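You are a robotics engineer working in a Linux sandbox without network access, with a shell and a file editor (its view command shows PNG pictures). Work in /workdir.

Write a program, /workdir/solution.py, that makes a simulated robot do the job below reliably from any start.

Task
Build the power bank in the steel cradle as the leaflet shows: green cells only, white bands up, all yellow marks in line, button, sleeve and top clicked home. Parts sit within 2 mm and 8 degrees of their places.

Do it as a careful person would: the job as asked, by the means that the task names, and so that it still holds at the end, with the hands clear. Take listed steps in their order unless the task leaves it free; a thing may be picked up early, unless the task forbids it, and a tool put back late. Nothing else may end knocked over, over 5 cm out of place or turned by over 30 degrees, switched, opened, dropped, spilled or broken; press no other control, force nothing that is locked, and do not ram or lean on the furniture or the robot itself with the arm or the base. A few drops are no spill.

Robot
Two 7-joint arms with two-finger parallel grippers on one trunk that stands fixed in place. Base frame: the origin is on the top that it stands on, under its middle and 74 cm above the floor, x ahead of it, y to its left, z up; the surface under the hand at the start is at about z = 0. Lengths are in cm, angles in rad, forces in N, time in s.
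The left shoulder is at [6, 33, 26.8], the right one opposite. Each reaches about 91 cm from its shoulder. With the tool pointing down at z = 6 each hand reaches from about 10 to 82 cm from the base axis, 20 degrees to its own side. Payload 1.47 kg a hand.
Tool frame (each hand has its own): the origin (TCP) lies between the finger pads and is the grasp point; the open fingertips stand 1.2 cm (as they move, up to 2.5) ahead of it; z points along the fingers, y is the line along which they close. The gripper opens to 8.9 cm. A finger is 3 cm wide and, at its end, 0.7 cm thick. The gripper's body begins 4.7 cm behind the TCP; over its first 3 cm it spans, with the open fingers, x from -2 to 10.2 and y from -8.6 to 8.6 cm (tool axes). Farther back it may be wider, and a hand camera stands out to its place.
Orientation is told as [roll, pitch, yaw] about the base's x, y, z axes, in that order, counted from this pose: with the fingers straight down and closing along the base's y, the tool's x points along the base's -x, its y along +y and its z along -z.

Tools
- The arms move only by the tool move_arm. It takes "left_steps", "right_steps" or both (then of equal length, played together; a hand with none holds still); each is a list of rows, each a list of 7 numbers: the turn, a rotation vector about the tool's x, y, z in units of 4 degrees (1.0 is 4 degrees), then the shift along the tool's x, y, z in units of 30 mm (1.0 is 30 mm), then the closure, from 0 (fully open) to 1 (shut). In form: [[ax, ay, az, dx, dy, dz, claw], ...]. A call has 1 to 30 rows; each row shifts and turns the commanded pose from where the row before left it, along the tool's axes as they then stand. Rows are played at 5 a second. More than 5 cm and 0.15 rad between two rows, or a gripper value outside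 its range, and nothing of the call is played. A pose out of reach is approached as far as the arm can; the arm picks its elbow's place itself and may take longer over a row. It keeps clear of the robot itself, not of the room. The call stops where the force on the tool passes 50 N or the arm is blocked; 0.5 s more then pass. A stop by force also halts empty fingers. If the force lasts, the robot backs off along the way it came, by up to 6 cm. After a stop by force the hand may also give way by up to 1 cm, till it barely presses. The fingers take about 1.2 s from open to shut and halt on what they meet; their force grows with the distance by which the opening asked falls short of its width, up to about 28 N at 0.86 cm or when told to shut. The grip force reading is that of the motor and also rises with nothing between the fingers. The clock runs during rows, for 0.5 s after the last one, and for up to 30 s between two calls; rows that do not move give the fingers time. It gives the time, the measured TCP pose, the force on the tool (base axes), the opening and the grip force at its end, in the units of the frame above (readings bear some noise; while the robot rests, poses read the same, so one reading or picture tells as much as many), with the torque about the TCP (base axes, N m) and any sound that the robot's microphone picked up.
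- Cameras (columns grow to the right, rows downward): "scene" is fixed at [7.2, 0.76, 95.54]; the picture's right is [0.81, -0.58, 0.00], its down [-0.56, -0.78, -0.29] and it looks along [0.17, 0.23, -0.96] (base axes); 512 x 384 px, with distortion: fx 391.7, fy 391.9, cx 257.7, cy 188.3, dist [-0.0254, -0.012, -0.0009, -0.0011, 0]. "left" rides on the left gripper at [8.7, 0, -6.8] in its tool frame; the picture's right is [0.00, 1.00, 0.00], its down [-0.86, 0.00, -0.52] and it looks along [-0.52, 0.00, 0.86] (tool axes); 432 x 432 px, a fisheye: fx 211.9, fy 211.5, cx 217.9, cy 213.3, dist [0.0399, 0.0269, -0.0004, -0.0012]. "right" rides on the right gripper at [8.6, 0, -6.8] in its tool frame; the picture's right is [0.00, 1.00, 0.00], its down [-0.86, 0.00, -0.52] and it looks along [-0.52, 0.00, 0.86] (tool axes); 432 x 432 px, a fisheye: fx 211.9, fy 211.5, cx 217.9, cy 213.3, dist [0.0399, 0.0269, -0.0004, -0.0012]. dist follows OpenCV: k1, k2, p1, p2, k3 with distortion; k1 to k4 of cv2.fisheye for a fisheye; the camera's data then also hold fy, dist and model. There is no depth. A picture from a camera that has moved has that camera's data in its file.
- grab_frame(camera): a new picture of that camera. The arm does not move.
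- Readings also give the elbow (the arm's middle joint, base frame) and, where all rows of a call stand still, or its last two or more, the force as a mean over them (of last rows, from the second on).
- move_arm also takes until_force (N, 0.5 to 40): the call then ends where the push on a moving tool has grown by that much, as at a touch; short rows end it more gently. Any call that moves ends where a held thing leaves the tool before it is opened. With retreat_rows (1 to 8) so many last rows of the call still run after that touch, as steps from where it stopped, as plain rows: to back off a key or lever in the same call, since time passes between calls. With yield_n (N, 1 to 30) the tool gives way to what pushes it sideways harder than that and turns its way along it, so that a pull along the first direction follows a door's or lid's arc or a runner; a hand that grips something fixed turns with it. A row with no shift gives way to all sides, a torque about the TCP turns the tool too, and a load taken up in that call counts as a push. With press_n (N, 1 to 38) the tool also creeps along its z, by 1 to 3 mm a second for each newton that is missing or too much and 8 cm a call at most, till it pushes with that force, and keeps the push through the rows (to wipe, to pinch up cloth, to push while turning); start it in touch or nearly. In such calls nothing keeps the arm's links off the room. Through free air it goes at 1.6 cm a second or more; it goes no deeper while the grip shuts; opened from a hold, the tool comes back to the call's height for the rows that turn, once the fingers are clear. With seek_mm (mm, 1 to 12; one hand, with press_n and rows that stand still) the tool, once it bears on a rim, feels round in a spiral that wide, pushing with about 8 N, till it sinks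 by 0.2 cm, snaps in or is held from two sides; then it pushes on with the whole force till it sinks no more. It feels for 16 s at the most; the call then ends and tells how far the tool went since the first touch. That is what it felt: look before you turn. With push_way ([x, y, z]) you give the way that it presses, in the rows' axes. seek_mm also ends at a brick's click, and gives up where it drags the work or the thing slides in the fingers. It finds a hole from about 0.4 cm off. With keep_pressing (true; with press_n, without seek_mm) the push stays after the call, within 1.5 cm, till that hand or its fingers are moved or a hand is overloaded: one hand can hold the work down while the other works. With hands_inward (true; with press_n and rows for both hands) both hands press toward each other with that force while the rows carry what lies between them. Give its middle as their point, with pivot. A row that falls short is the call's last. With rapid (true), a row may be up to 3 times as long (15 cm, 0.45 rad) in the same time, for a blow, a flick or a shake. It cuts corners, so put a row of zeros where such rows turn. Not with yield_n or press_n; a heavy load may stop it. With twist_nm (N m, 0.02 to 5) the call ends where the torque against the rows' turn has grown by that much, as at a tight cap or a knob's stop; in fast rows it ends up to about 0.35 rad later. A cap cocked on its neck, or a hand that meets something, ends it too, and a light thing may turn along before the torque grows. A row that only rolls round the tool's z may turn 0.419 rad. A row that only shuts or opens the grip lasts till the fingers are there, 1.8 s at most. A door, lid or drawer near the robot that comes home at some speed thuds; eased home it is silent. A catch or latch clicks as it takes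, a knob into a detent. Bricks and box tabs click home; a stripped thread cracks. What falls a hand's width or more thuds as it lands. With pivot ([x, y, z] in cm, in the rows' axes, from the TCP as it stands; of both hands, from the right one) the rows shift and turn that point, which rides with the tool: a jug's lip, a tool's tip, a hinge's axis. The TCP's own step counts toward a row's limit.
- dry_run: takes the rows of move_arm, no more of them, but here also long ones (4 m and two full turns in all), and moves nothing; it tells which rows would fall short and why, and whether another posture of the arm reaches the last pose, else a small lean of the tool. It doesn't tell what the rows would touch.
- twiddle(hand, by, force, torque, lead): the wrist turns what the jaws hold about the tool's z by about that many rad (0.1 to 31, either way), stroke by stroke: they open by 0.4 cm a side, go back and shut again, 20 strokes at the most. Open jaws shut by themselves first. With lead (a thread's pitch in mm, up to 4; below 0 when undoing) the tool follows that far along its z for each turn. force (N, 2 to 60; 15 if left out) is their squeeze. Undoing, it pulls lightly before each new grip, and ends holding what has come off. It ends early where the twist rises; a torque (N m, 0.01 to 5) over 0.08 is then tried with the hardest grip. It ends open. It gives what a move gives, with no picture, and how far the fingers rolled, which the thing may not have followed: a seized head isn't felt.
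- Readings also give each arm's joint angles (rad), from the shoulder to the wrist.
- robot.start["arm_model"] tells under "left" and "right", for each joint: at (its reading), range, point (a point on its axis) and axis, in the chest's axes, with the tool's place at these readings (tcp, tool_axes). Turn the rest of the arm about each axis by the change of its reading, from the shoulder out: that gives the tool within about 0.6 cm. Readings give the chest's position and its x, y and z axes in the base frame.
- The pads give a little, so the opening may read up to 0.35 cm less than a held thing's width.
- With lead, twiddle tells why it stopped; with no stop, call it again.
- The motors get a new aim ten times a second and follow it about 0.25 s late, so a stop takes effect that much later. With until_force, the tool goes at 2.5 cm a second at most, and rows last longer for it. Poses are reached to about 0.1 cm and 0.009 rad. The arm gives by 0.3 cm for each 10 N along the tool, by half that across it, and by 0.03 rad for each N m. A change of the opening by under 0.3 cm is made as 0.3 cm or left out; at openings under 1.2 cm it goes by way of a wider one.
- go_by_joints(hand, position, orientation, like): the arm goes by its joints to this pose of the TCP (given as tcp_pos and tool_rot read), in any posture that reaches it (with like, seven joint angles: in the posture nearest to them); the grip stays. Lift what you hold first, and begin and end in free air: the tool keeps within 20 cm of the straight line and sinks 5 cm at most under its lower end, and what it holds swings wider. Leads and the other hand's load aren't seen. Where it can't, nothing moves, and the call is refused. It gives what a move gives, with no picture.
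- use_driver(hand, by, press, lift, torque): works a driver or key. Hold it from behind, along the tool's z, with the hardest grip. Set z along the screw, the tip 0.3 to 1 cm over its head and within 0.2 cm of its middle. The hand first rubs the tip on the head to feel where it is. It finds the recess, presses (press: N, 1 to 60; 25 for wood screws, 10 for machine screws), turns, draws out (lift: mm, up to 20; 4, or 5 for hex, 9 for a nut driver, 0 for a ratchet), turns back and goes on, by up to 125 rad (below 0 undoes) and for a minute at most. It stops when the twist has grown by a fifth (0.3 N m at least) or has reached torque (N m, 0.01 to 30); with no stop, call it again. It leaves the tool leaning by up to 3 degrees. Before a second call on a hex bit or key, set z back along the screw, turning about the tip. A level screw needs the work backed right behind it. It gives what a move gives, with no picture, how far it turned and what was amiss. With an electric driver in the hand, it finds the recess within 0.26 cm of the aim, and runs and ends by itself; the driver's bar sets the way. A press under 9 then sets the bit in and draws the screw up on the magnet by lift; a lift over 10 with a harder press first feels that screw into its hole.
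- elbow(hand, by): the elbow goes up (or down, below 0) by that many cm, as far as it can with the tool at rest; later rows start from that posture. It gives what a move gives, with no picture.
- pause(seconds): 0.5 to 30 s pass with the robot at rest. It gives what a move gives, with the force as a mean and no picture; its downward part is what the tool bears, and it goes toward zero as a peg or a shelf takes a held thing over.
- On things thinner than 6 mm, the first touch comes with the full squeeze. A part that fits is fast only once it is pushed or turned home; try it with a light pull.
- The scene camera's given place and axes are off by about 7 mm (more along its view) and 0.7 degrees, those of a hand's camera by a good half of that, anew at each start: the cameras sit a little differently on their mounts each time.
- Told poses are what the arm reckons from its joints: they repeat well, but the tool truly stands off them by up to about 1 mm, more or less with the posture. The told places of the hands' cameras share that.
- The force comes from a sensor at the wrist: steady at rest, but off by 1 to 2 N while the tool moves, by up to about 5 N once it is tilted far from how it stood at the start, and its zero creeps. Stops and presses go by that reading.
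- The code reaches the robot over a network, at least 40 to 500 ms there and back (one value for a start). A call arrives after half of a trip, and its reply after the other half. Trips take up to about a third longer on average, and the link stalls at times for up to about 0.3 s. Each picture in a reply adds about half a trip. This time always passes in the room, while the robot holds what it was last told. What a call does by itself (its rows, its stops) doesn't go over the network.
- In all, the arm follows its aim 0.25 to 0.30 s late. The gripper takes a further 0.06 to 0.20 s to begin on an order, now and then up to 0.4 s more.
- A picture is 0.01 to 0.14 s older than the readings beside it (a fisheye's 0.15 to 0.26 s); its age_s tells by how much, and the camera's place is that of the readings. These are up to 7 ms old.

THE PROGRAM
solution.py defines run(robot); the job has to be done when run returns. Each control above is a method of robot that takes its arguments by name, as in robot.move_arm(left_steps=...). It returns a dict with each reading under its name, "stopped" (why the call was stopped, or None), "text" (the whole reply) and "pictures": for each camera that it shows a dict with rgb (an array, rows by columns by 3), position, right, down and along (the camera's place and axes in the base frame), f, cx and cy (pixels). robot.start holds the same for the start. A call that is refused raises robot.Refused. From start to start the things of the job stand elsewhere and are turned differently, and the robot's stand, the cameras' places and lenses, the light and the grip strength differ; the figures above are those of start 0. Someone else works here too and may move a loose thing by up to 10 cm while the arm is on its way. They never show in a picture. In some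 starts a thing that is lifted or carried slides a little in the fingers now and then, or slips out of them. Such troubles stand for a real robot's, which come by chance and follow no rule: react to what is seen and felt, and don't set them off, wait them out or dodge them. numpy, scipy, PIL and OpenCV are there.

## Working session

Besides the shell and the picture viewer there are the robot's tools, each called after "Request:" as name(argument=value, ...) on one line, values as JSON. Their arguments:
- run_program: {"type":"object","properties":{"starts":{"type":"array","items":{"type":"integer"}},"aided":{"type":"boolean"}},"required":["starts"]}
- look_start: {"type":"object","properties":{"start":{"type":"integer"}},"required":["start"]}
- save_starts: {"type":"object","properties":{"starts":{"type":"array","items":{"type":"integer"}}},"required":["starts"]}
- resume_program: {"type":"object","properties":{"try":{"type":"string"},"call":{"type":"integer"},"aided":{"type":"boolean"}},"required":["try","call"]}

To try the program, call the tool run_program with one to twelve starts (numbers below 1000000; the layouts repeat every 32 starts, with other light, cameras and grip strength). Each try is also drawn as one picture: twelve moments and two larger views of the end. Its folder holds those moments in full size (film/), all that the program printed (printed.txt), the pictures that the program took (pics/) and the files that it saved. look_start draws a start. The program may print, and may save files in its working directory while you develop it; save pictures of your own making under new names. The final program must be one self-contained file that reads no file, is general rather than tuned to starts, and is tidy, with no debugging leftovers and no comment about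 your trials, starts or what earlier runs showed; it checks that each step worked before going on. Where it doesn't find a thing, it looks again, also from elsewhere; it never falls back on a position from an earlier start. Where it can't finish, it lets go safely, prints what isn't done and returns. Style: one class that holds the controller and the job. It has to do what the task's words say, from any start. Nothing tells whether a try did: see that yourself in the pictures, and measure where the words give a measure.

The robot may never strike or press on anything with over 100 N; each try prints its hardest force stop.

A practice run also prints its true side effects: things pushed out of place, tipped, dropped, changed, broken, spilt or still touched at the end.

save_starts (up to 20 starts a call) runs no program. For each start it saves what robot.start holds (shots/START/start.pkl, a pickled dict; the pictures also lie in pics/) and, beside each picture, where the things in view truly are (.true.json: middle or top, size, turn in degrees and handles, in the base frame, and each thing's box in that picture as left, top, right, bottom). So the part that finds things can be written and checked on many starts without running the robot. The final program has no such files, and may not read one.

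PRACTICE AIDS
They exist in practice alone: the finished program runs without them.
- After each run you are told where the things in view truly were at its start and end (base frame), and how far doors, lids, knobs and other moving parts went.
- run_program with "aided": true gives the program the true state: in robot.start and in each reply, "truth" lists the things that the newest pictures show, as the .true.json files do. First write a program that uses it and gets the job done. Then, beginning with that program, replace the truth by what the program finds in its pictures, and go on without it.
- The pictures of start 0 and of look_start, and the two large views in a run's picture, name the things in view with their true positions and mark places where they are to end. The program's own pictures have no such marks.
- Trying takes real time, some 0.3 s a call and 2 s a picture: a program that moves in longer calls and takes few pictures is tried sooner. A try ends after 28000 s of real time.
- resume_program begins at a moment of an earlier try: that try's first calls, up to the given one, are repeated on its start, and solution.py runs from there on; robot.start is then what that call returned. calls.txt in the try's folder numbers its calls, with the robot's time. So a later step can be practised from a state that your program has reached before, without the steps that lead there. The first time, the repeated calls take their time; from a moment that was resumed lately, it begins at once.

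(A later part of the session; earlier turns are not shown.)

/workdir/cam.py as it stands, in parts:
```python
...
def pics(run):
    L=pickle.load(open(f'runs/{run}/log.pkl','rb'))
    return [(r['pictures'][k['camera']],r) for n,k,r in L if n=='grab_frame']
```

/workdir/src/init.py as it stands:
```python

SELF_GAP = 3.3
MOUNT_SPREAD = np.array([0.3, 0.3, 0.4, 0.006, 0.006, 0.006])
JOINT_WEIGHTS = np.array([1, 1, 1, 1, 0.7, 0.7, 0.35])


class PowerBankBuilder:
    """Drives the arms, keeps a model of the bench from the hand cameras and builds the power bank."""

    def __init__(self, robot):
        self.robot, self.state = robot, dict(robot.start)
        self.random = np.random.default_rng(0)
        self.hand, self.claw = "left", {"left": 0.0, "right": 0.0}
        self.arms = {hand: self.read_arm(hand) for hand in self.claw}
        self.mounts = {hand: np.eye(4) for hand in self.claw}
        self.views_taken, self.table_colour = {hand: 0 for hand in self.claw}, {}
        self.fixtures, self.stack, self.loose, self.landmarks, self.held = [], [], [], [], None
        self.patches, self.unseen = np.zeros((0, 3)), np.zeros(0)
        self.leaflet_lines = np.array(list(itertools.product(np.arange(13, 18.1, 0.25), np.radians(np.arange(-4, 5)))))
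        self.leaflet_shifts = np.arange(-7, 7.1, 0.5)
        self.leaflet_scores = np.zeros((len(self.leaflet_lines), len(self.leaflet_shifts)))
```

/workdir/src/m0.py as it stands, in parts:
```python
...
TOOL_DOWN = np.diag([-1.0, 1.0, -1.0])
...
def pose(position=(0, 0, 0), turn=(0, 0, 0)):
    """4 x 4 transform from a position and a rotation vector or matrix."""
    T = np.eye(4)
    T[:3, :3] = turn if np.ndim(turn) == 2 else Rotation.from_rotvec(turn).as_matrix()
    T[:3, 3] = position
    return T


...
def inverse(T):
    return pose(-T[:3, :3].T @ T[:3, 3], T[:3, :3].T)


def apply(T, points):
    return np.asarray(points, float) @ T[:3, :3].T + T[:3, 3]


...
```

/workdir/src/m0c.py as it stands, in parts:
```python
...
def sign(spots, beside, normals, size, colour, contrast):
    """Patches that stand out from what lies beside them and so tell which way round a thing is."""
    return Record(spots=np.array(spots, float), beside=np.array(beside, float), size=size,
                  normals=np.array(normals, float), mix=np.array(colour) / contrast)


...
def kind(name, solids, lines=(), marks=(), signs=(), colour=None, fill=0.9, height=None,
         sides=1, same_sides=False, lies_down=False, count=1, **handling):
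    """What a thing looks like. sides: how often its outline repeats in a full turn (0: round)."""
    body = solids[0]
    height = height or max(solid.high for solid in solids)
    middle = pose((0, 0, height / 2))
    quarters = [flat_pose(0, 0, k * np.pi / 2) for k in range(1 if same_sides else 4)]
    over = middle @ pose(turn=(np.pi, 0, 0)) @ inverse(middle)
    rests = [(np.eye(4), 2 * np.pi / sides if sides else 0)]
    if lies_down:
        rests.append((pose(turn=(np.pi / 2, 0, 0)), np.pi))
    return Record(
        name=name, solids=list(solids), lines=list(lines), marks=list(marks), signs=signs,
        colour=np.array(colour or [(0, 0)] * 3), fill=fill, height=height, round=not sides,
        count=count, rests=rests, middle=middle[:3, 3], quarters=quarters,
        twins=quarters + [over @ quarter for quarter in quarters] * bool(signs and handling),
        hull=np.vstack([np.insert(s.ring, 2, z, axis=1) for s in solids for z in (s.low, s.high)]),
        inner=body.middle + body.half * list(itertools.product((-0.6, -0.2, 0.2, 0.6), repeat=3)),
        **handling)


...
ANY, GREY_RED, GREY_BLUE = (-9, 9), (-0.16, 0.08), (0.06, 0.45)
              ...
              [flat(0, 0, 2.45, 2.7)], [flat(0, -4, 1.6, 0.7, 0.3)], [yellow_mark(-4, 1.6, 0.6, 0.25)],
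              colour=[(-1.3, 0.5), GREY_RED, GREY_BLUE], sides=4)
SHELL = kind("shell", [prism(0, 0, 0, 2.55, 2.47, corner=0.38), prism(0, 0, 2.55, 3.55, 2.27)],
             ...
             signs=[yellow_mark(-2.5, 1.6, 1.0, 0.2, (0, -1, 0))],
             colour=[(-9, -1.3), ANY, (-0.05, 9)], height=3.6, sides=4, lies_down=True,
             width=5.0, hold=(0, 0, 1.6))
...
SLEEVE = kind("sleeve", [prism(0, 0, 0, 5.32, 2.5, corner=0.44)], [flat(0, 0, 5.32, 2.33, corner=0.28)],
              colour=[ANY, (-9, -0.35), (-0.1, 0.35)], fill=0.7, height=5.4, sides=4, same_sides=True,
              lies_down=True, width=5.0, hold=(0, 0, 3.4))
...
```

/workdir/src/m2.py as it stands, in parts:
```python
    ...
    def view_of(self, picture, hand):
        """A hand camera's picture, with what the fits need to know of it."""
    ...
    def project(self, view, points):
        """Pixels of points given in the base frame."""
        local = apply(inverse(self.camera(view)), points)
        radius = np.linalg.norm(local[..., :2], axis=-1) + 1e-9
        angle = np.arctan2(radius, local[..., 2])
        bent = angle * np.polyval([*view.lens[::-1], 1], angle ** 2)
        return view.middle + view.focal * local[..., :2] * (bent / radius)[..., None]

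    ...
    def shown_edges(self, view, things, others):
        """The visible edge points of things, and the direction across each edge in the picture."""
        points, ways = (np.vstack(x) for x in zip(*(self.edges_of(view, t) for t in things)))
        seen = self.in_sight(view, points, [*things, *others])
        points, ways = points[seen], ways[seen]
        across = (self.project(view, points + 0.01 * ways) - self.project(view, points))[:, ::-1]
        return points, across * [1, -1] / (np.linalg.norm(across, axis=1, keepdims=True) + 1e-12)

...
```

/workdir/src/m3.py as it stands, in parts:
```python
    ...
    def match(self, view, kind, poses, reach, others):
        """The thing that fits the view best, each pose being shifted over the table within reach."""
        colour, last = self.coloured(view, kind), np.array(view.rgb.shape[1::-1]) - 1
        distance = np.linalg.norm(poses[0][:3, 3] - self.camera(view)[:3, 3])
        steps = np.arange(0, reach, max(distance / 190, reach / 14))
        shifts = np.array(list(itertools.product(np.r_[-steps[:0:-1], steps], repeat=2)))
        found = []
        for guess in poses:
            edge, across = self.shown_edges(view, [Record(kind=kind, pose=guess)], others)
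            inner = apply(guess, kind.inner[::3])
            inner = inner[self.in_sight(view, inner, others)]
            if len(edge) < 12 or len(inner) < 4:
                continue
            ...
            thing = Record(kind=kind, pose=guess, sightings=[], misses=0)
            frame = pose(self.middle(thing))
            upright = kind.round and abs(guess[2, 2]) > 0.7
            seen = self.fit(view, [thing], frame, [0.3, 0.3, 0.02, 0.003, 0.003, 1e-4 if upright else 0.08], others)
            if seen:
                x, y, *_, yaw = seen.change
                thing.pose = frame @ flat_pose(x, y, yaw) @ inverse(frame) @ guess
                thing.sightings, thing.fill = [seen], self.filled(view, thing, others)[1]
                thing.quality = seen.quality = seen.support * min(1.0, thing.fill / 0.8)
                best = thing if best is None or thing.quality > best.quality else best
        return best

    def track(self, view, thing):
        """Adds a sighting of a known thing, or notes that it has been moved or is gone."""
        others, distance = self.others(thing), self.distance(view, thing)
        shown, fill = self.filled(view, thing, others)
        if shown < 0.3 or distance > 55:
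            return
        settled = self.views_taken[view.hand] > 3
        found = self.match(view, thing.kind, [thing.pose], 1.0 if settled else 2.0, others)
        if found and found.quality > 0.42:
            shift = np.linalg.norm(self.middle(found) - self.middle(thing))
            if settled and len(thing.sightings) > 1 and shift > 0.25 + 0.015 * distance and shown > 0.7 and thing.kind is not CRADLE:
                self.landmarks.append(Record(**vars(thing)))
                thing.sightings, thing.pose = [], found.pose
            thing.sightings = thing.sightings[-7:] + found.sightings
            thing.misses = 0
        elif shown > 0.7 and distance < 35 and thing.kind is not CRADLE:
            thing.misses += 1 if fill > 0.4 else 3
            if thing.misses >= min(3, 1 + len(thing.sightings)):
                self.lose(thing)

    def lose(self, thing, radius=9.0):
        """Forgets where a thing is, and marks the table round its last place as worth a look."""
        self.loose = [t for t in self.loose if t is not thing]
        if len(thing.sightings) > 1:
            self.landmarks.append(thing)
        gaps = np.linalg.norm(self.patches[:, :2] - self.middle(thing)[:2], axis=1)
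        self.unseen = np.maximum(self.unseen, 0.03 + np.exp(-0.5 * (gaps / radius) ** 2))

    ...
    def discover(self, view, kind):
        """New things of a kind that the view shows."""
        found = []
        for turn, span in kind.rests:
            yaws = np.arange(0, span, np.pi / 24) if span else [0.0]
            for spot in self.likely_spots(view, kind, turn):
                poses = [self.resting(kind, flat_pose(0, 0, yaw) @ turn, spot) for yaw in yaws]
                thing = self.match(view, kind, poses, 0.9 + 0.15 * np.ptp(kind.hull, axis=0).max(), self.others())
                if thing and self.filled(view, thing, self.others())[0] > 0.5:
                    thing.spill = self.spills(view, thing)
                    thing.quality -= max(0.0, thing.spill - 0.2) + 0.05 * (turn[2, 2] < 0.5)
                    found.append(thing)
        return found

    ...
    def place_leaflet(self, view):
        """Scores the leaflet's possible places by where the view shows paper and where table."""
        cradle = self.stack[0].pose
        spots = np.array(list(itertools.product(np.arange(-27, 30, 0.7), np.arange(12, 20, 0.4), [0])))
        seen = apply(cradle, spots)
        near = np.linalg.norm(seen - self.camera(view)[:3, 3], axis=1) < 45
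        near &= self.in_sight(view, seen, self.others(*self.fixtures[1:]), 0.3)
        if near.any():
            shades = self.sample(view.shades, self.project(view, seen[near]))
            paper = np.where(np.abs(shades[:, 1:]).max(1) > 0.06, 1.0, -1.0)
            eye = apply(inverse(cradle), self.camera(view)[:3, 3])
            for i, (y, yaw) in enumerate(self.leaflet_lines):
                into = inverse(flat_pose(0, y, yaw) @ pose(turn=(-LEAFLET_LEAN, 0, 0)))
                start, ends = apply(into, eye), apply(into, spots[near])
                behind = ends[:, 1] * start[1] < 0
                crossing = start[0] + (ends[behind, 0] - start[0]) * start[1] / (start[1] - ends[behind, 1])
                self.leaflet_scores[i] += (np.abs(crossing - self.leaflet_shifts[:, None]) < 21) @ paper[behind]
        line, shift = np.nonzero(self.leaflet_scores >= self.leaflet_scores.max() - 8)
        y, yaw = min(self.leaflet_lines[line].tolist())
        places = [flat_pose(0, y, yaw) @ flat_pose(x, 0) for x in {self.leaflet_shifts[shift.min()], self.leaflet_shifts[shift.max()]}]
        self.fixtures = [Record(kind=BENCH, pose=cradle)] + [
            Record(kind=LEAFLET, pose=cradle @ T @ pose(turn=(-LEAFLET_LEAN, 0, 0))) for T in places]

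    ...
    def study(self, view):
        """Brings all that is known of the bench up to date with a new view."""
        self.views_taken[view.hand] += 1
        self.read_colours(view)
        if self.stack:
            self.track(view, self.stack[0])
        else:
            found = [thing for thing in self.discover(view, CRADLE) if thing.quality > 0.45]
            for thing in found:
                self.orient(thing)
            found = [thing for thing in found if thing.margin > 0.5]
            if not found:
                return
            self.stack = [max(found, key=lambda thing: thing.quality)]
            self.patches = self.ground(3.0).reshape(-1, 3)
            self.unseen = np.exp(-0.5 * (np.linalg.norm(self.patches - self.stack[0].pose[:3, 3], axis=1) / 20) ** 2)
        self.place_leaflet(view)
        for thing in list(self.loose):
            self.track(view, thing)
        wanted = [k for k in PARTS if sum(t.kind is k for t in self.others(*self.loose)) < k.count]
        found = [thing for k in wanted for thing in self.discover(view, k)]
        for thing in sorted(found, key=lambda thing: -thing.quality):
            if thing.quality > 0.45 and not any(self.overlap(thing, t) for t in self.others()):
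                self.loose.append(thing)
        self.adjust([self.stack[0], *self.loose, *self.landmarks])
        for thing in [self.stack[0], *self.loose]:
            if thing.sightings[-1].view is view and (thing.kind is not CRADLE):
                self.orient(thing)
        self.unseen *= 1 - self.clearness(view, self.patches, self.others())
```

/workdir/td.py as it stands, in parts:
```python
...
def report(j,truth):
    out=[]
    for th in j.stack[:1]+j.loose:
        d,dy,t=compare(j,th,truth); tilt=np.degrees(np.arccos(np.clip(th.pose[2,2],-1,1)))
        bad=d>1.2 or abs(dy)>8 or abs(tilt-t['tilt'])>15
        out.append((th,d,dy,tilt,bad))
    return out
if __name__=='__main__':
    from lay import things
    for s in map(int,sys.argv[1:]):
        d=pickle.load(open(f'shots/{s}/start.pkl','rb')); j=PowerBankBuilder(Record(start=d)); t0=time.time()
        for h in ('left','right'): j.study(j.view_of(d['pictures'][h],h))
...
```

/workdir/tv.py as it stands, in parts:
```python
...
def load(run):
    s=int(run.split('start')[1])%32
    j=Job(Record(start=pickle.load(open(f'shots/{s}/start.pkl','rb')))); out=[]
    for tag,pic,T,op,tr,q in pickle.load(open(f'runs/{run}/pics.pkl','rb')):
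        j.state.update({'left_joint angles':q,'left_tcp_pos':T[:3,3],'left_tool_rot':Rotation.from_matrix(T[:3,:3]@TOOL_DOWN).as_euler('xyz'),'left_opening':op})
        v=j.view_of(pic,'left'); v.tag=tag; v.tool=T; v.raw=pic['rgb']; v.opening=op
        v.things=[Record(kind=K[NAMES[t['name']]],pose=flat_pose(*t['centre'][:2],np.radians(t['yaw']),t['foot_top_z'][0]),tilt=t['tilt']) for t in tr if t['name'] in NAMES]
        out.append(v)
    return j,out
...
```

```bash
cd /workdir && cat > td2.py <<'E'
from td import *
def overlay(j,v,things,others=(),half=None,size=240,gamma=.7):
    P,a=j.shown_edges(v,things,others); uv=j.project(v,P)
    if not len(uv): return np.zeros((size,size,3),np.uint8)
    c=((uv.max(0)+uv.min(0))/2).astype(int); h=half or int(np.ptp(uv,axis=0).max()/2+14); z=size/(2*h)
    M=np.array([[-z,0,size/2+z*c[0]],[0,-z,size/2+z*c[1]]],float)
    im=cv2.warpAffine((255*(v.rgb/255.)**gamma).astype(np.uint8),M,(size,size),flags=cv2.INTER_CUBIC)
    for p in uv@M[:,:2].T+M[:,2]: cv2.circle(im,(int(p[0]*8),int(p[1]*8)),6,(255,0,0),-1,shift=3)
    return im
def sheet(ims,n,name='v/a.png'):
    ims=ims+[ims[0]*0]*(-len(ims)%n); cv2.imwrite(name,np.vstack([np.hstack(ims[i:i+n]) for i in range(0,len(ims),n)])[...,::-1])
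def label(im,s): cv2.putText(im,s,(3,14),0,.45,(255,255,0),1); return im
if __name__=='__main__':
  ims=[]
  for run in sys.argv[2:]:
    s=int(run.split('start')[1])%32
    j=PowerBankBuilder(Record(start=pickle.load(open(f'shots/{s}/start.pkl','rb')))); truth=[]; shown=set()
    D=pickle.load(open(f'runs/{run}/pics.pkl','rb'))[:7]
    for d in D: truth+=d[4]
    for tag,pic,T,op,tr,q in D:
        j.state.update({'left_joint angles':q,'left_tcp_pos':T[:3,3],'left_tool_rot':Rotation.from_matrix(T[:3,:3]@TOOL_DOWN).as_euler('xyz'),'left_opening':op})
        t0=time.time(); v=j.view_of(pic,'left'); j.study(v); R=report(j,truth)
        print(run[4:],round(time.time()-t0,1),len(R),'err %.2f'%np.median([r[1] for r in R]) if R else '',' '.join('%s(%.1f,%d,t%d,q%.2f,m%.1f,n%d)'%(th.kind.name,d,dy,tilt,th.quality,th.margin,len(th.sightings)) for th,d,dy,tilt,b in R if b))
        for th,d,dy,tilt,b in R:
            if b and (d>1.2 or tilt>15) and id(th) not in shown: shown.add(id(th)); ims.append(label(overlay(j,v,[th]),'%s q%.2f f%.1f s%.1f'%(th.kind.name,th.quality,th.fill,th.spill)))
    print('   ',' '.join('%s n%d m%.1f'%(t.kind.name,len(t.sightings),t.margin) for t in j.loose),[apply(inverse(j.stack[0].pose),f.pose[:3,3])[:2].round(1).tolist() for f in j.fixtures[1:]])
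  if ims: sheet(ims,6,sys.argv[1])
E
python3 td2.py v/a.png 012_start{103,107,111,112} > /tmp/o1 2>&1 & python3 td2.py v/b.png 012_start{115,118,121,122} 010_start110 > /tmp/o2 2>&1; wait; cat /tmp/o1 /tmp/o2
```

```text
start103 3.5 8 err 0.58 
start103 1.9 10 err 0.08 
start103 1.8 10 err 0.18 
start103 1.6 11 err 0.13 
start103 1.0 11 err 0.12 
start103 1.5 11 err 0.09 
start103 0.9 11 err 0.09 
    cell n6 m5.1 cap n6 m3.4 cell n6 m4.7 board n5 m3.6 top n6 m3.9 cell n6 m4.5 button n6 m2.7 shell n5 m1.2 cell n4 m3.0 sleeve n4 m9.6 [[-2.0, 16.3]]
start107 3.4 9 err 0.26 
start107 2.9 11 err 0.17 shell(9.7,-44,t0,q0.54,m0.0,n1)
start107 1.3 11 err 0.16 shell(9.9,-44,t0,q0.54,m0.0,n1)
start107 1.9 10 err 0.16 shell(9.9,-44,t0,q0.54,m0.0,n1)
start107 1.5 11 err 0.10 shell(9.7,-44,t0,q0.54,m0.0,n1)
start107 1.0 11 err 0.08 shell(9.8,-44,t0,q0.54,m0.0,n1)
start107 2.2 10 err 0.07 
    button n5 m4.4 cell n6 m3.6 cell n6 m5.2 cell n5 m4.1 cap n6 m2.4 board n6 m3.8 top n6 m3.1 shell n3 m0.0 cell n2 m2.4 [[-0.5, 15.7], [0.0, 15.7]]
start111 4.3 12 err 0.33 shell(0.3,89,t0,q0.62,m0.0,n1) shell(31.9,102,t0,q0.50,m0.0,n1)
start111 1.4 12 err 0.08 shell(0.0,89,t0,q0.62,m0.0,n2) shell(32.0,102,t0,q0.50,m0.0,n1)
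start111 1.8 10 err 0.07 shell(0.0,-90,t0,q0.62,m0.0,n3)
start111 1.4 11 err 0.06 
start111 1.2 11 err 0.06 
start111 1.1 11 err 0.14 
start111 2.3 10 err 0.10 
    button n7 m5.6 cell n7 m5.4 cap n7 m3.7 cell n6 m5.5 top n6 m4.0 cell n6 m4.3 cell n6 m4.6 shell n7 m1.2 sleeve n3 m9.6 [[-3.5, 15.4]]
start112 4.2 9 err 0.37 shell(0.5,-89,t0,q0.51,m0.0,n1)
start112 2.0 11 err 0.10 shell(0.1,-90,t0,q0.51,m0.0,n2)
start112 1.0 11 err 0.12 
start112 1.0 11 err 0.08 
start112 1.3 11 err 0.13 
start112 1.5 11 err 0.08 
start112 1.1 11 err 0.10 
    cell n7 m5.8 cap n7 m3.2 top n7 m4.5 board n7 m4.1 cell n6 m3.3 cell n6 m5.0 cell n5 m4.2 shell n6 m1.0 button n6 m3.0 sleeve n6 m9.6 [[-1.5, 15.2]]
start115 4.5 9 err 0.25 shell(0.3,-179,t0,q0.52,m0.0,n1)
start115 1.7 11 err 0.17 shell(0.2,-179,t0,q0.52,m0.0,n2)
start115 1.2 11 err 0.11 shell(0.2,-89,t0,q0.52,m0.0,n3)
start115 1.1 11 err 0.14 shell(0.2,-89,t0,q0.52,m0.0,n4)
start115 1.8 11 err 0.20 shell(0.2,-90,t0,q0.52,m0.0,n4)
start115 2.4 10 err 0.07 
start115 1.3 10 err 0.06 
    cell n5 m3.2 cell n7 m6.4 cap n7 m2.3 top n7 m5.2 cell n7 m5.8 cell n6 m5.2 board n6 m2.1 shell n6 m1.2 button n6 m3.1 [[-3.0, 13.1], [-2.5, 13.0]]
start118 3.0 10 err 0.38 sleeve(0.7,-4,t89,q0.76,m9.0,n1) shell(0.4,90,t0,q0.57,m0.0,n1)
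start118 1.2 12 err 0.06 sleeve(0.3,-3,t89,q0.76,m9.0,n2) shell(0.1,89,t0,q0.57,m0.0,n2) cell(1.8,0,t0,q0.55,m1.2,n1)
start118 1.1 12 err 0.13 sleeve(0.4,1,t89,q0.76,m9.0,n3) cell(1.7,0,t0,q0.55,m1.2,n1)
start118 1.0 11 err 0.11 sleeve(0.3,0,t89,q0.76,m9.0,n4)
start118 1.1 11 err 0.10 sleeve(0.3,0,t89,q0.76,m9.0,n5)
start118 1.2 11 err 0.11 sleeve(0.3,0,t89,q0.76,m9.0,n6)
start118 1.5 11 err 0.10 sleeve(0.3,0,t89,q0.76,m9.0,n7)
    button n7 m4.5 cell n7 m5.0 cell n5 m3.7 board n5 m3.5 cap n7 m3.2 top n7 m4.7 cell n7 m5.6 sleeve n7 m9.0 shell n7 m1.2 cell n6 m4.7 [[-1.5, 15.3]]
start121 3.6 9 err 0.58 shell(0.5,88,t0,q0.48,m0.0,n1)
start121 1.8 11 err 0.24 shell(0.3,-91,t0,q0.48,m0.0,n2) cell(2.9,0,t0,q0.53,m1.2,n1)
start121 1.5 11 err 0.13 shell(0.1,-90,t0,q0.48,m0.0,n3) cell(2.9,0,t0,q0.53,m1.2,n1)
start121 1.0 11 err 0.12 shell(0.1,-90,t0,q0.48,m0.0,n4) cell(3.1,0,t0,q0.53,m1.2,n1)
start121 1.1 11 err 0.04 
start121 1.0 11 err 0.09 
start121 1.0 11 err 0.07 
    cell n6 m4.7 cell n6 m4.0 cap n6 m2.3 cell n7 m4.6 top n7 m5.0 board n6 m3.5 sleeve n5 m9.6 shell n7 m1.2 cell n6 m4.5 button n3 m2.0 [[-0.6, 15.5]]
start122 3.2 9 err 0.63 cell(1.2,0,t0,q1.00,m1.4,n1) shell(1.2,91,t0,q0.69,m0.0,n1)
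start122 1.2 10 err 0.37 shell(0.3,90,t0,q0.69,m0.0,n2)
start122 1.4 9 err 0.29 shell(0.3,90,t0,q0.69,m0.0,n3)
start122 1.7 11 err 0.29 shell(0.2,89,t0,q0.69,m0.0,n4) sleeve(0.6,2,t89,q0.77,m9.0,n1)
start122 1.2 11 err 0.15 shell(0.1,89,t0,q0.69,m0.0,n4) sleeve(0.5,2,t89,q0.77,m9.0,n2)
start122 1.1 11 err 0.10 shell(0.2,90,t0,q0.69,m0.0,n4) sleeve(0.4,1,t89,q0.77,m9.0,n3)
start122 1.3 11 err 0.09 shell(0.2,90,t0,q0.69,m0.0,n5) sleeve(0.4,0,t89,q0.77,m9.0,n4)
    cell n5 m3.4 cell n6 m4.4 button n7 m5.3 cap n6 m3.7 board n6 m3.8 cell n6 m5.9 shell n5 m0.0 cell n6 m5.3 sleeve n4 m9.0 top n4 m1.7 [[-0.5, 15.8], [-0.0, 15.7]]
start110 4.0 10 err 0.42 cell(2.9,0,t89,q0.79,m0.0,n1) cell(1.5,0,t0,q0.67,m0.6,n1) top(24.0,105,t0,q0.50,m0.0,n1)
start110 1.8 11 err 0.18 cell(2.6,0,t89,q0.79,m0.0,n1) top(24.0,105,t0,q0.50,m0.0,n1)
start110 2.7 11 err 0.15 cell(2.6,0,t89,q0.79,m0.0,n1) shell(0.1,90,t0,q0.73,m0.0,n1) shell(9.1,32,t0,q0.58,m0.0,n1)
start110 1.1 11 err 0.11 cell(2.5,0,t89,q0.79,m0.0,n1) shell(0.1,90,t0,q0.73,m0.0,n1) shell(9.1,32,t0,q0.58,m0.0,n1)
start110 1.5 11 err 0.10 shell(0.1,90,t0,q0.73,m0.0,n1) shell(9.1,32,t0,q0.58,m0.0,n1)
start110 1.1 11 err 0.10 shell(0.1,91,t0,q0.73,m0.0,n1) shell(9.1,32,t0,q0.58,m0.0,n1)
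start110 2.1 11 err 0.10 shell(0.1,90,t0,q0.73,m0.0,n2) shell(9.1,32,t0,q0.58,m0.0,n1)
    button n6 m4.7 board n7 m4.1 top n7 m4.1 cell n6 m4.8 cell n5 m4.3 cap n6 m1.9 cell n6 m4.0 shell n2 m0.0 shell n1 m0.0 cell n3 m3.5 [[5.5, 15.3]]
```

View /workdir/v/a.png

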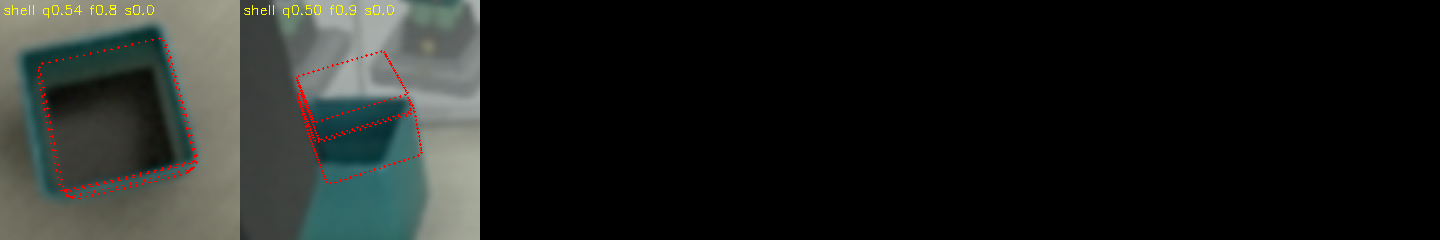

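View /workdir/v/b.png

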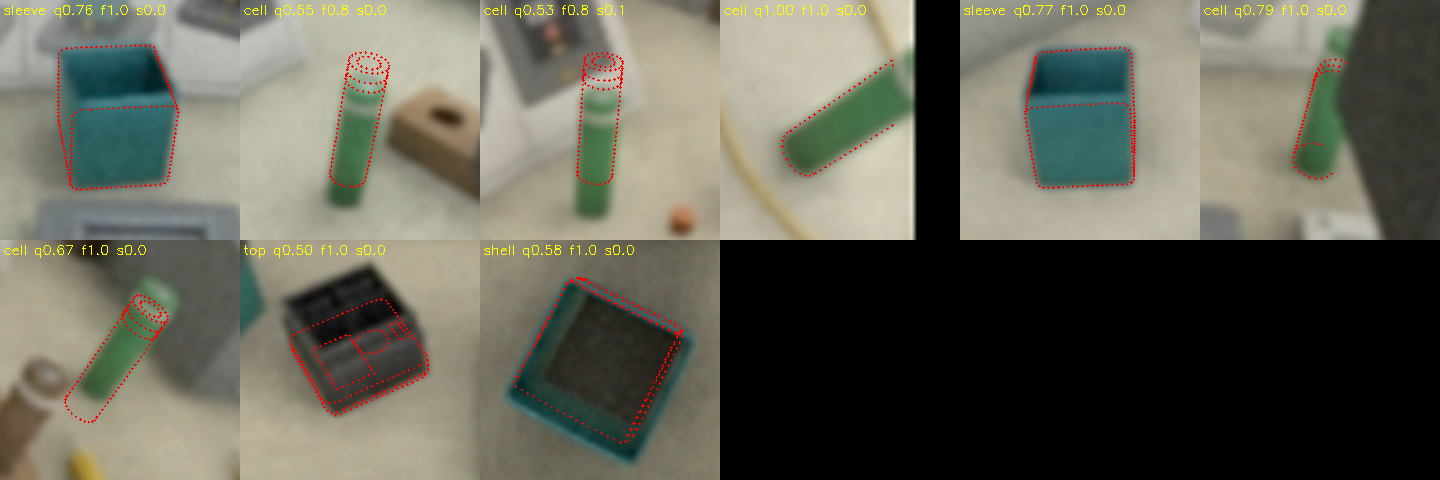

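```bash
cd /workdir && python3 - <<'E'
s=open('src/m0c.py').read()
s=s.replace("sides=1, same_sides=False, lies_down=False, count=1, **handling):","sides=1, same_sides=False, lies_down=False, count=1, clear=0.8, tube=False, **handling):")
s=s.replace("""    return Record(
        name=name,""","""    inner = body.middle + body.half * list(itertools.product((-0.6, -0.2, 0.2, 0.6), repeat=3))
    if tube:
        inner[:, :2] *= 0.93 * body.half[0] / np.abs(inner[:, :2]).max(1, keepdims=True)
    return Record(
        clear=clear, inner=inner, name=name,""")
s=s.replace("        inner=body.middle + body.half * list(itertools.product((-0.6, -0.2, 0.2, 0.6), repeat=3)),\n","")
s=s.replace("GREY_BLUE], sides=4)","GREY_BLUE], sides=4, clear=0.65)")
s=s.replace("colour=[(-9, -1.3), ANY, (-0.05, 9)], height=3.6,","colour=[(-9, -1.2), (-0.27, 9), (-0.05, 9)], clear=0.62, height=3.6,")
s=s.replace("fill=0.7, height=5.4,","fill=0.7, tube=True, clear=0.75, height=5.4,")
open('src/m0c.py','w').write(s)
s=open('src/m3.py').read()
s=s.replace("max(distance / 190, reach / 14))","max(distance / 190, reach / (14 if len(poses) > 1 else 28)))")
s=s.replace("seen.support * min(1.0, thing.fill / 0.8)","seen.support / kind.clear * min(1.0, thing.fill / 0.8)")
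s=s.replace("found.quality > 0.42","found.quality > 0.62").replace("if thing.quality > 0.45]","if thing.quality > 0.7]")
s=s.replace("for turn, span in kind.rests:","for turn, span in kind.rests[:None if kind.name in self.tumbled else 1]:")
s=s.replace("0.9 + 0.15 * np.ptp(kind.hull, axis=0).max()","0.8 + 0.35 * np.ptp(kind.hull, axis=0).max()")
s=s.replace("""        found = [thing for k in wanted for thing in self.discover(view, k)]
        for thing in sorted(found, key=lambda thing: -thing.quality):
            if thing.quality > 0.45 and""","""        found = [thing for thing in self.loose if len(thing.sightings) < 2 and thing.sightings[-1].view is not view]
        self.loose = [thing for thing in self.loose if all(thing is not t for t in found)]
        found += [thing for k in wanted for thing in self.discover(view, k)]
        for thing in sorted(found, key=lambda thing: -thing.quality):
            if thing.quality > 0.7 and""")
s=s.replace("paper = np.where(np.abs(shades[:, 1:]).max(1) > 0.06, 1.0, -1.0)","paper = np.clip((shades[:, 2] - 0.06) / 0.04, -1, 1)")
s=s.replace("""        if len(thing.sightings) > 1:
            self.landmarks.append(thing)
""","""        if len(thing.sightings) > 1:
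            self.landmarks.append(thing)
            self.tumbled.add(thing.kind.name)
""")
open('src/m3.py','w').write(s)
s=open('src/init.py').read()
s=s.replace("        self.patches,","        self.tumbled = set()\n        self.patches,")
open('src/init.py','w').write(s)
E
python3 td2.py v/a.png 012_start{103,107,111,112} > /tmp/o1 2>&1 & python3 td2.py v/b.png 012_start{115,118,121,122} 010_start110 > /tmp/o2 2>&1; wait; cat /tmp/o1 /tmp/o2 | sed 's/shell([0-9.]*,-\?\(8\|9\|17\)[0-9],t0,q[0-9.]*,m0.0,n[0-9])/S?/'
```

```text
start103 2.7 9 err 0.51 
start103 1.7 11 err 0.08 
start103 1.0 11 err 0.13 
start103 0.9 11 err 0.14 
start103 0.9 11 err 0.12 
start103 1.0 11 err 0.09 
start103 0.9 11 err 0.09 
    cell n6 m5.1 cell n6 m4.3 cap n6 m3.4 board n5 m3.6 cell n6 m4.7 top n6 m3.9 cell n6 m4.5 shell n7 m1.2 button n6 m2.7 sleeve n6 m9.6 [[-2.0, 16.3], [-1.5, 16.3]]
start107 2.5 9 err 0.26 shell(0.1,-179,t0,q0.75,m0.6,n1)
start107 2.2 11 err 0.22 S?
start107 0.9 11 err 0.16 S?
start107 1.4 10 err 0.16 S?
start107 1.3 11 err 0.10 S?
start107 1.0 11 err 0.05 S?
start107 1.1 11 err 0.06 S?
    button n5 m4.4 cell n6 m3.6 cell n5 m4.1 cell n6 m5.2 cap n6 m2.4 sleeve n7 m9.6 shell n4 m0.0 board n5 m3.1 top n6 m3.1 cell n2 m2.5 [[0.0, 15.7]]
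start111 2.4 10 err 0.34 S?
start111 2.1 11 err 0.09 S?
start111 0.8 11 err 0.07 S?
start111 1.1 11 err 0.05 
start111 1.2 11 err 0.04 
start111 1.0 11 err 0.13 
start111 1.9 10 err 0.10 
    button n7 m5.6 cell n7 m5.4 cap n7 m3.7 cell n6 m5.5 top n6 m4.0 shell n7 m1.2 sleeve n6 m9.6 cell n6 m4.3 cell n6 m4.6 [[-3.5, 15.7]]
start112 2.7 10 err 0.40 S?
start112 1.2 11 err 0.10 S?
start112 1.0 11 err 0.12 
start112 0.9 11 err 0.09 
start112 1.3 11 err 0.13 
start112 1.4 11 err 0.08 
start112 1.0 11 err 0.10 
    cell n7 m5.8 cap n7 m3.2 top n7 m4.5 board n6 m3.6 cell n6 m3.3 cell n6 m5.0 shell n7 m1.0 sleeve n7 m9.6 cell n5 m4.2 button n6 m3.0 [[-1.5, 15.2]]
start115 2.7 10 err 0.26 S?
start115 1.2 11 err 0.16 S?
start115 1.2 11 err 0.09 S?
start115 1.1 11 err 0.11 S?
start115 1.2 11 err 0.18 S?
start115 1.3 11 err 0.07 
start115 1.0 11 err 0.06 
    cell n7 m6.4 cap n7 m2.3 top n7 m5.2 cell n7 m5.8 cell n6 m5.2 board n6 m2.1 sleeve n6 m9.6 shell n6 m1.2 button n6 m3.1 cell n4 m2.8 [[-3.0, 13.1], [-2.5, 13.0]]
start118 2.3 10 err 0.38 S?
start118 0.9 11 err 0.06 S?
start118 1.0 11 err 0.10 
start118 1.0 11 err 0.12 
start118 1.1 11 err 0.11 
start118 1.2 11 err 0.12 
start118 1.1 11 err 0.10 
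    button n7 m4.5 cell n7 m5.0 cell n5 m3.7 board n5 m3.5 cap n7 m3.2 top n7 m4.7 cell n7 m5.6 shell n7 m1.2 sleeve n7 m9.6 cell n6 m4.7 [[-1.5, 15.5]]
start121 2.5 9 err 0.59 S?
start121 1.1 10 err 0.22 S?
start121 0.7 10 err 0.16 S?
start121 0.8 10 err 0.08 S?
start121 0.9 11 err 0.05 
start121 1.0 11 err 0.10 
start121 0.9 11 err 0.08 
    cell n5 m4.5 cell n6 m4.0 cap n6 m2.3 cell n5 m4.0 top n7 m4.9 board n6 m3.5 sleeve n6 m9.6 shell n7 m1.2 cell n6 m4.5 button n3 m2.0 [[-0.6, 15.5]]
start122 0.5 0  
start122 2.6 9 err 0.60 cell(1.2,0,t0,q1.23,m1.4,n1) S?
start122 0.7 10 err 0.35 S?
start122 1.0 11 err 0.32 S?
start122 0.8 11 err 0.15 
start122 1.0 11 err 0.09 
start122 0.8 11 err 0.08 
    cell n5 m3.6 button n6 m4.5 cap n5 m2.8 board n5 m3.0 shell n5 m1.0 cell n4 m3.2 cell n6 m5.3 sleeve n6 m9.6 cell n5 m5.1 top n4 m1.7 [[0.0, 15.2], [-1.0, 15.2]]
start110 2.5 9 err 0.41 S?
start110 1.1 11 err 0.19 S?
start110 1.0 11 err 0.17 S?
start110 0.9 11 err 0.12 S?
start110 1.3 11 err 0.09 
start110 1.1 11 err 0.10 
start110 1.1 11 err 0.09 
    button n6 m4.6 cell n6 m4.0 board n6 m4.1 top n7 m4.1 cell n6 m4.8 cell n5 m4.3 cap n6 m1.9 shell n6 m1.0 cell n6 m6.0 sleeve n6 m9.6 [[5.5, 15.3]]
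```

```bash
cd /workdir && grep -h -E "place|PRESS|slide|TRUE|==|retreat" runs/012_start118/printed.txt | sed -e "s/'head pan[^']*',\? \?//" | cut -c1-210 | awk '/white contact/{p=1} p' | head -60; grep -h "left the tool" runs/012_start1*/printed.txt | head -3 | cut -c1-400
```

```text
     press 22 move_arm t 288.2 pos [ 0.01 -0.13 12.05] F [0.2, 0.2, 0.9] op 4.19 0.6  ['stopped in row 4 (left hand): the held thing left the tool; the commanded pose is now the measured one']
     lift move_arm t 80.2 pos [  5.11 -28.15  15.8 ] F [-0.2, -0.1, -0.1] op 0.0 16.4  ['head pan, tilt: [0.557, 0.768]', 'stopped in row 5 (left hand): the held thing left the tool; the commanded pose is now the measured one']
     press 22 move_arm t 323.1 pos [ 0.01 -0.18 12.05] F [0.1, -0.3, 1.5] op 4.09 0.2  ['head pan, tilt: [0.557, 0.768]', 'stopped in row 6 (left hand): the held thing left the tool; the commanded pose is now the measured one']
```

```bash
cd /workdir && grep -h -E "^ +(place|PRESS|slide|TRUE|retreat)|^==" runs/012_start118/printed.txt | sed -e "s/'head pan[^']*',\? \?//" -e 's/; the commanded.*//' -e 's/move_arm t [0-9.]* //' -e 's/|.*tilt [0-9]*//'| cut -c1-190 | tail -48
```

```text
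== black cell shell 270 [60.5 53.2]
== black cell shell 270 [60.5 53.2]
== black cell shell 270 [60.5 53.2]
== black cell shell 270 [60.5 53.2]
== black cell shell 270 [60.5 53.2]
== black cell shell 270 [60.5 53.2]
== black cell shell 270 [60.5 53.2]
== black cell shell 270 [60.5 53.2]
== black cell shell 270 [60.5 53.2]
== black cell shell 270 [60.5 53.2]
== black cell shell 270 [60.5 53.2]
== black cell shell 270 [60.5 53.2]
== black cell shell 270 [60.5 53.2]
== black cell shell 270 [60.5 53.2]
== black cell shell 270 [60.5 53.2]
== black cell shell 270 [60.5 53.2]
```

```bash
cd /workdir && grep -h -E "^ +(place|PRESS|slide|TRUE|retreat)|^==" runs/012_start122/printed.txt | sed -e "s/'head pan[^']*',\? \?//" -e 's/; the commanded.*//' -e 's/move_arm t [0-9.]* //' -e 's/|.*tilt [0-9]*//' | grep -v 'place.*\[\]$' | cut -c1-210 | tail -48
```

```text
== black cell shell 270 [64.8 25. ]
     place pos [-0.03 -0.06  5.52] F [-0.4, 1.1, 0.6] op 5.0 27.0   ["stopped in row 10 (left hand): the force on the tool changed by as much as was asked
   TRUE [0.05 0.06 3.4 ] -135.0 0 [1.6, 5.2]
== green cell 300 [44.5 25.9]
     place pos [0.98 1.1  9.61] F [-0.3, -0.2, 0.6] op 1.8 28.1   ["stopped in row 27 (left hand): the force on the tool changed by as much as was asked
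   TRUE [1.04 1.05 5.2 ] -30.0 0 [1.9, 8.4]
== green cell 270 [49.3 23.2]
     place pos [-1.05 -1.03  9.63] F [-0.7, -0.2, 0.7] op 1.8 27.5   ["stopped in row 27 (left hand): the force on the tool changed by as much as was asked
   TRUE [1.11 1.12 5.2 ] -30.0 0 [1.9, 8.4]
   TRUE [-0.94 -1.07  5.2 ] 0.0 0 [1.9, 8.4]
== green cell 180 [27.  36.9]
   TRUE [1.11 1.12 5.2 ] -30.0 0 [1.9, 8.4]
   TRUE [-0.94 -1.07  5.2 ] 0.0 0 [1.9, 8.4]
   TRUE [ 1.11 -1.    5.2 ] 90.0 0 [1.9, 8.4]
== green cell 330 [29.2 19.2]
   TRUE [1.11 1.12 5.2 ] -30.0 0 [1.9, 8.4]
   TRUE [-0.94 -1.07  5.2 ] 0.0 0 [1.9, 8.4]
   TRUE [ 1.11 -1.    5.2 ] 90.0 0 [1.9, 8.4]
   TRUE [-0.94  1.05  5.2 ] -60.0 0 [1.9, 8.4]
== white contact cap 0 [48.1 50.9]
     place pos [-0.02  0.09 10.24] F [-0.3, -0.3, 0.5] op 4.45 27.4   ["stopped in row 14 (left hand): the force on the tool changed by as much as was asked
   TRUE [0.05 0.06 8.5 ] -135.0 0 [7.7, 9.3]
== blue charge board 270 [36.9 47.7]
     place pos [-0.36  0.9  11.84] F [0.0, -0.3, 0.5] op 2.59 27.9   ["stopped in row 13 (left hand): the force on the tool changed by as much as was asked
   TRUE [ 0.12 -0.01  9.5 ] -135.0 0 [8.7, 10.2]
== orange button 240 [50.5 39.9]
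     place pos [-0.08 -1.68 12.08] F [-0.1, -0.1, 1.1] op 1.15 27.7   ["stopped in row 14 (left hand): the force on the tool changed by as much as was asked
      PRESS 8 [-0.13 -1.62 12.03] 9.48 [-0.2, -0.3, 7.1] False None
      PRESS 14 [-0.19 -1.55 11.9 ] 9.35 [-1.3, 0.0, 13.1] True None
   TRUE [ 0.12 -0.86  9.8 ] 75.0 0 [9.2, 10.3]
== teal sleeve 90 [68.2 40.9]
== teal sleeve 0 [68.5 31.5]
     place pos [-0.06 -0.    9.96] F [0.2, -0.2, 0.0] op 5.0 27.8   ["stopped in row 29 (left hand): the force on the tool changed by as much as was asked
     slide pos [-0.06  0.02  9.94] F [-0.6, 0.5, 7.6] op 5.0 27.9   []
     slide pos [ 0.03 -0.07  9.96] F [0.4, -0.1, 0.6] op 5.0 27.3   []
      PRESS 10 [-0.13  0.09 12.09] 9.67 [-1.0, -0.7, 9.7] False None
      PRESS 16 [-0.16  0.18 12.01] 9.6 [-1.0, -0.5, 16.6] False None
      PRESS 22 [-0.16  0.17 11.91] 9.5 [-1.0, -0.5, 21.3] True None
   retreat None [ 0.04 -0.1  16.03]
   TRUE [ 0.05 -0.08  6.9 ] -135.0 0 [4.2, 9.6]
== black top cap 0 [43.6  5.4]
     place pos [-0.05  0.01 12.39] F [-0.5, -0.3, 0.9] op 5.0 27.6   ["stopped in row 11 (left hand): the force on the tool changed by as much as was asked
      PRESS 10 [-0.08  0.12 12.62] 10.15 [-0.3, -0.9, 7.4] True None
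   retreat None [ 0.06 -0.04 16.58]
   TRUE [-0.02 -0.01  9.7 ] -135.0 0 [9.1, 10.3]
```

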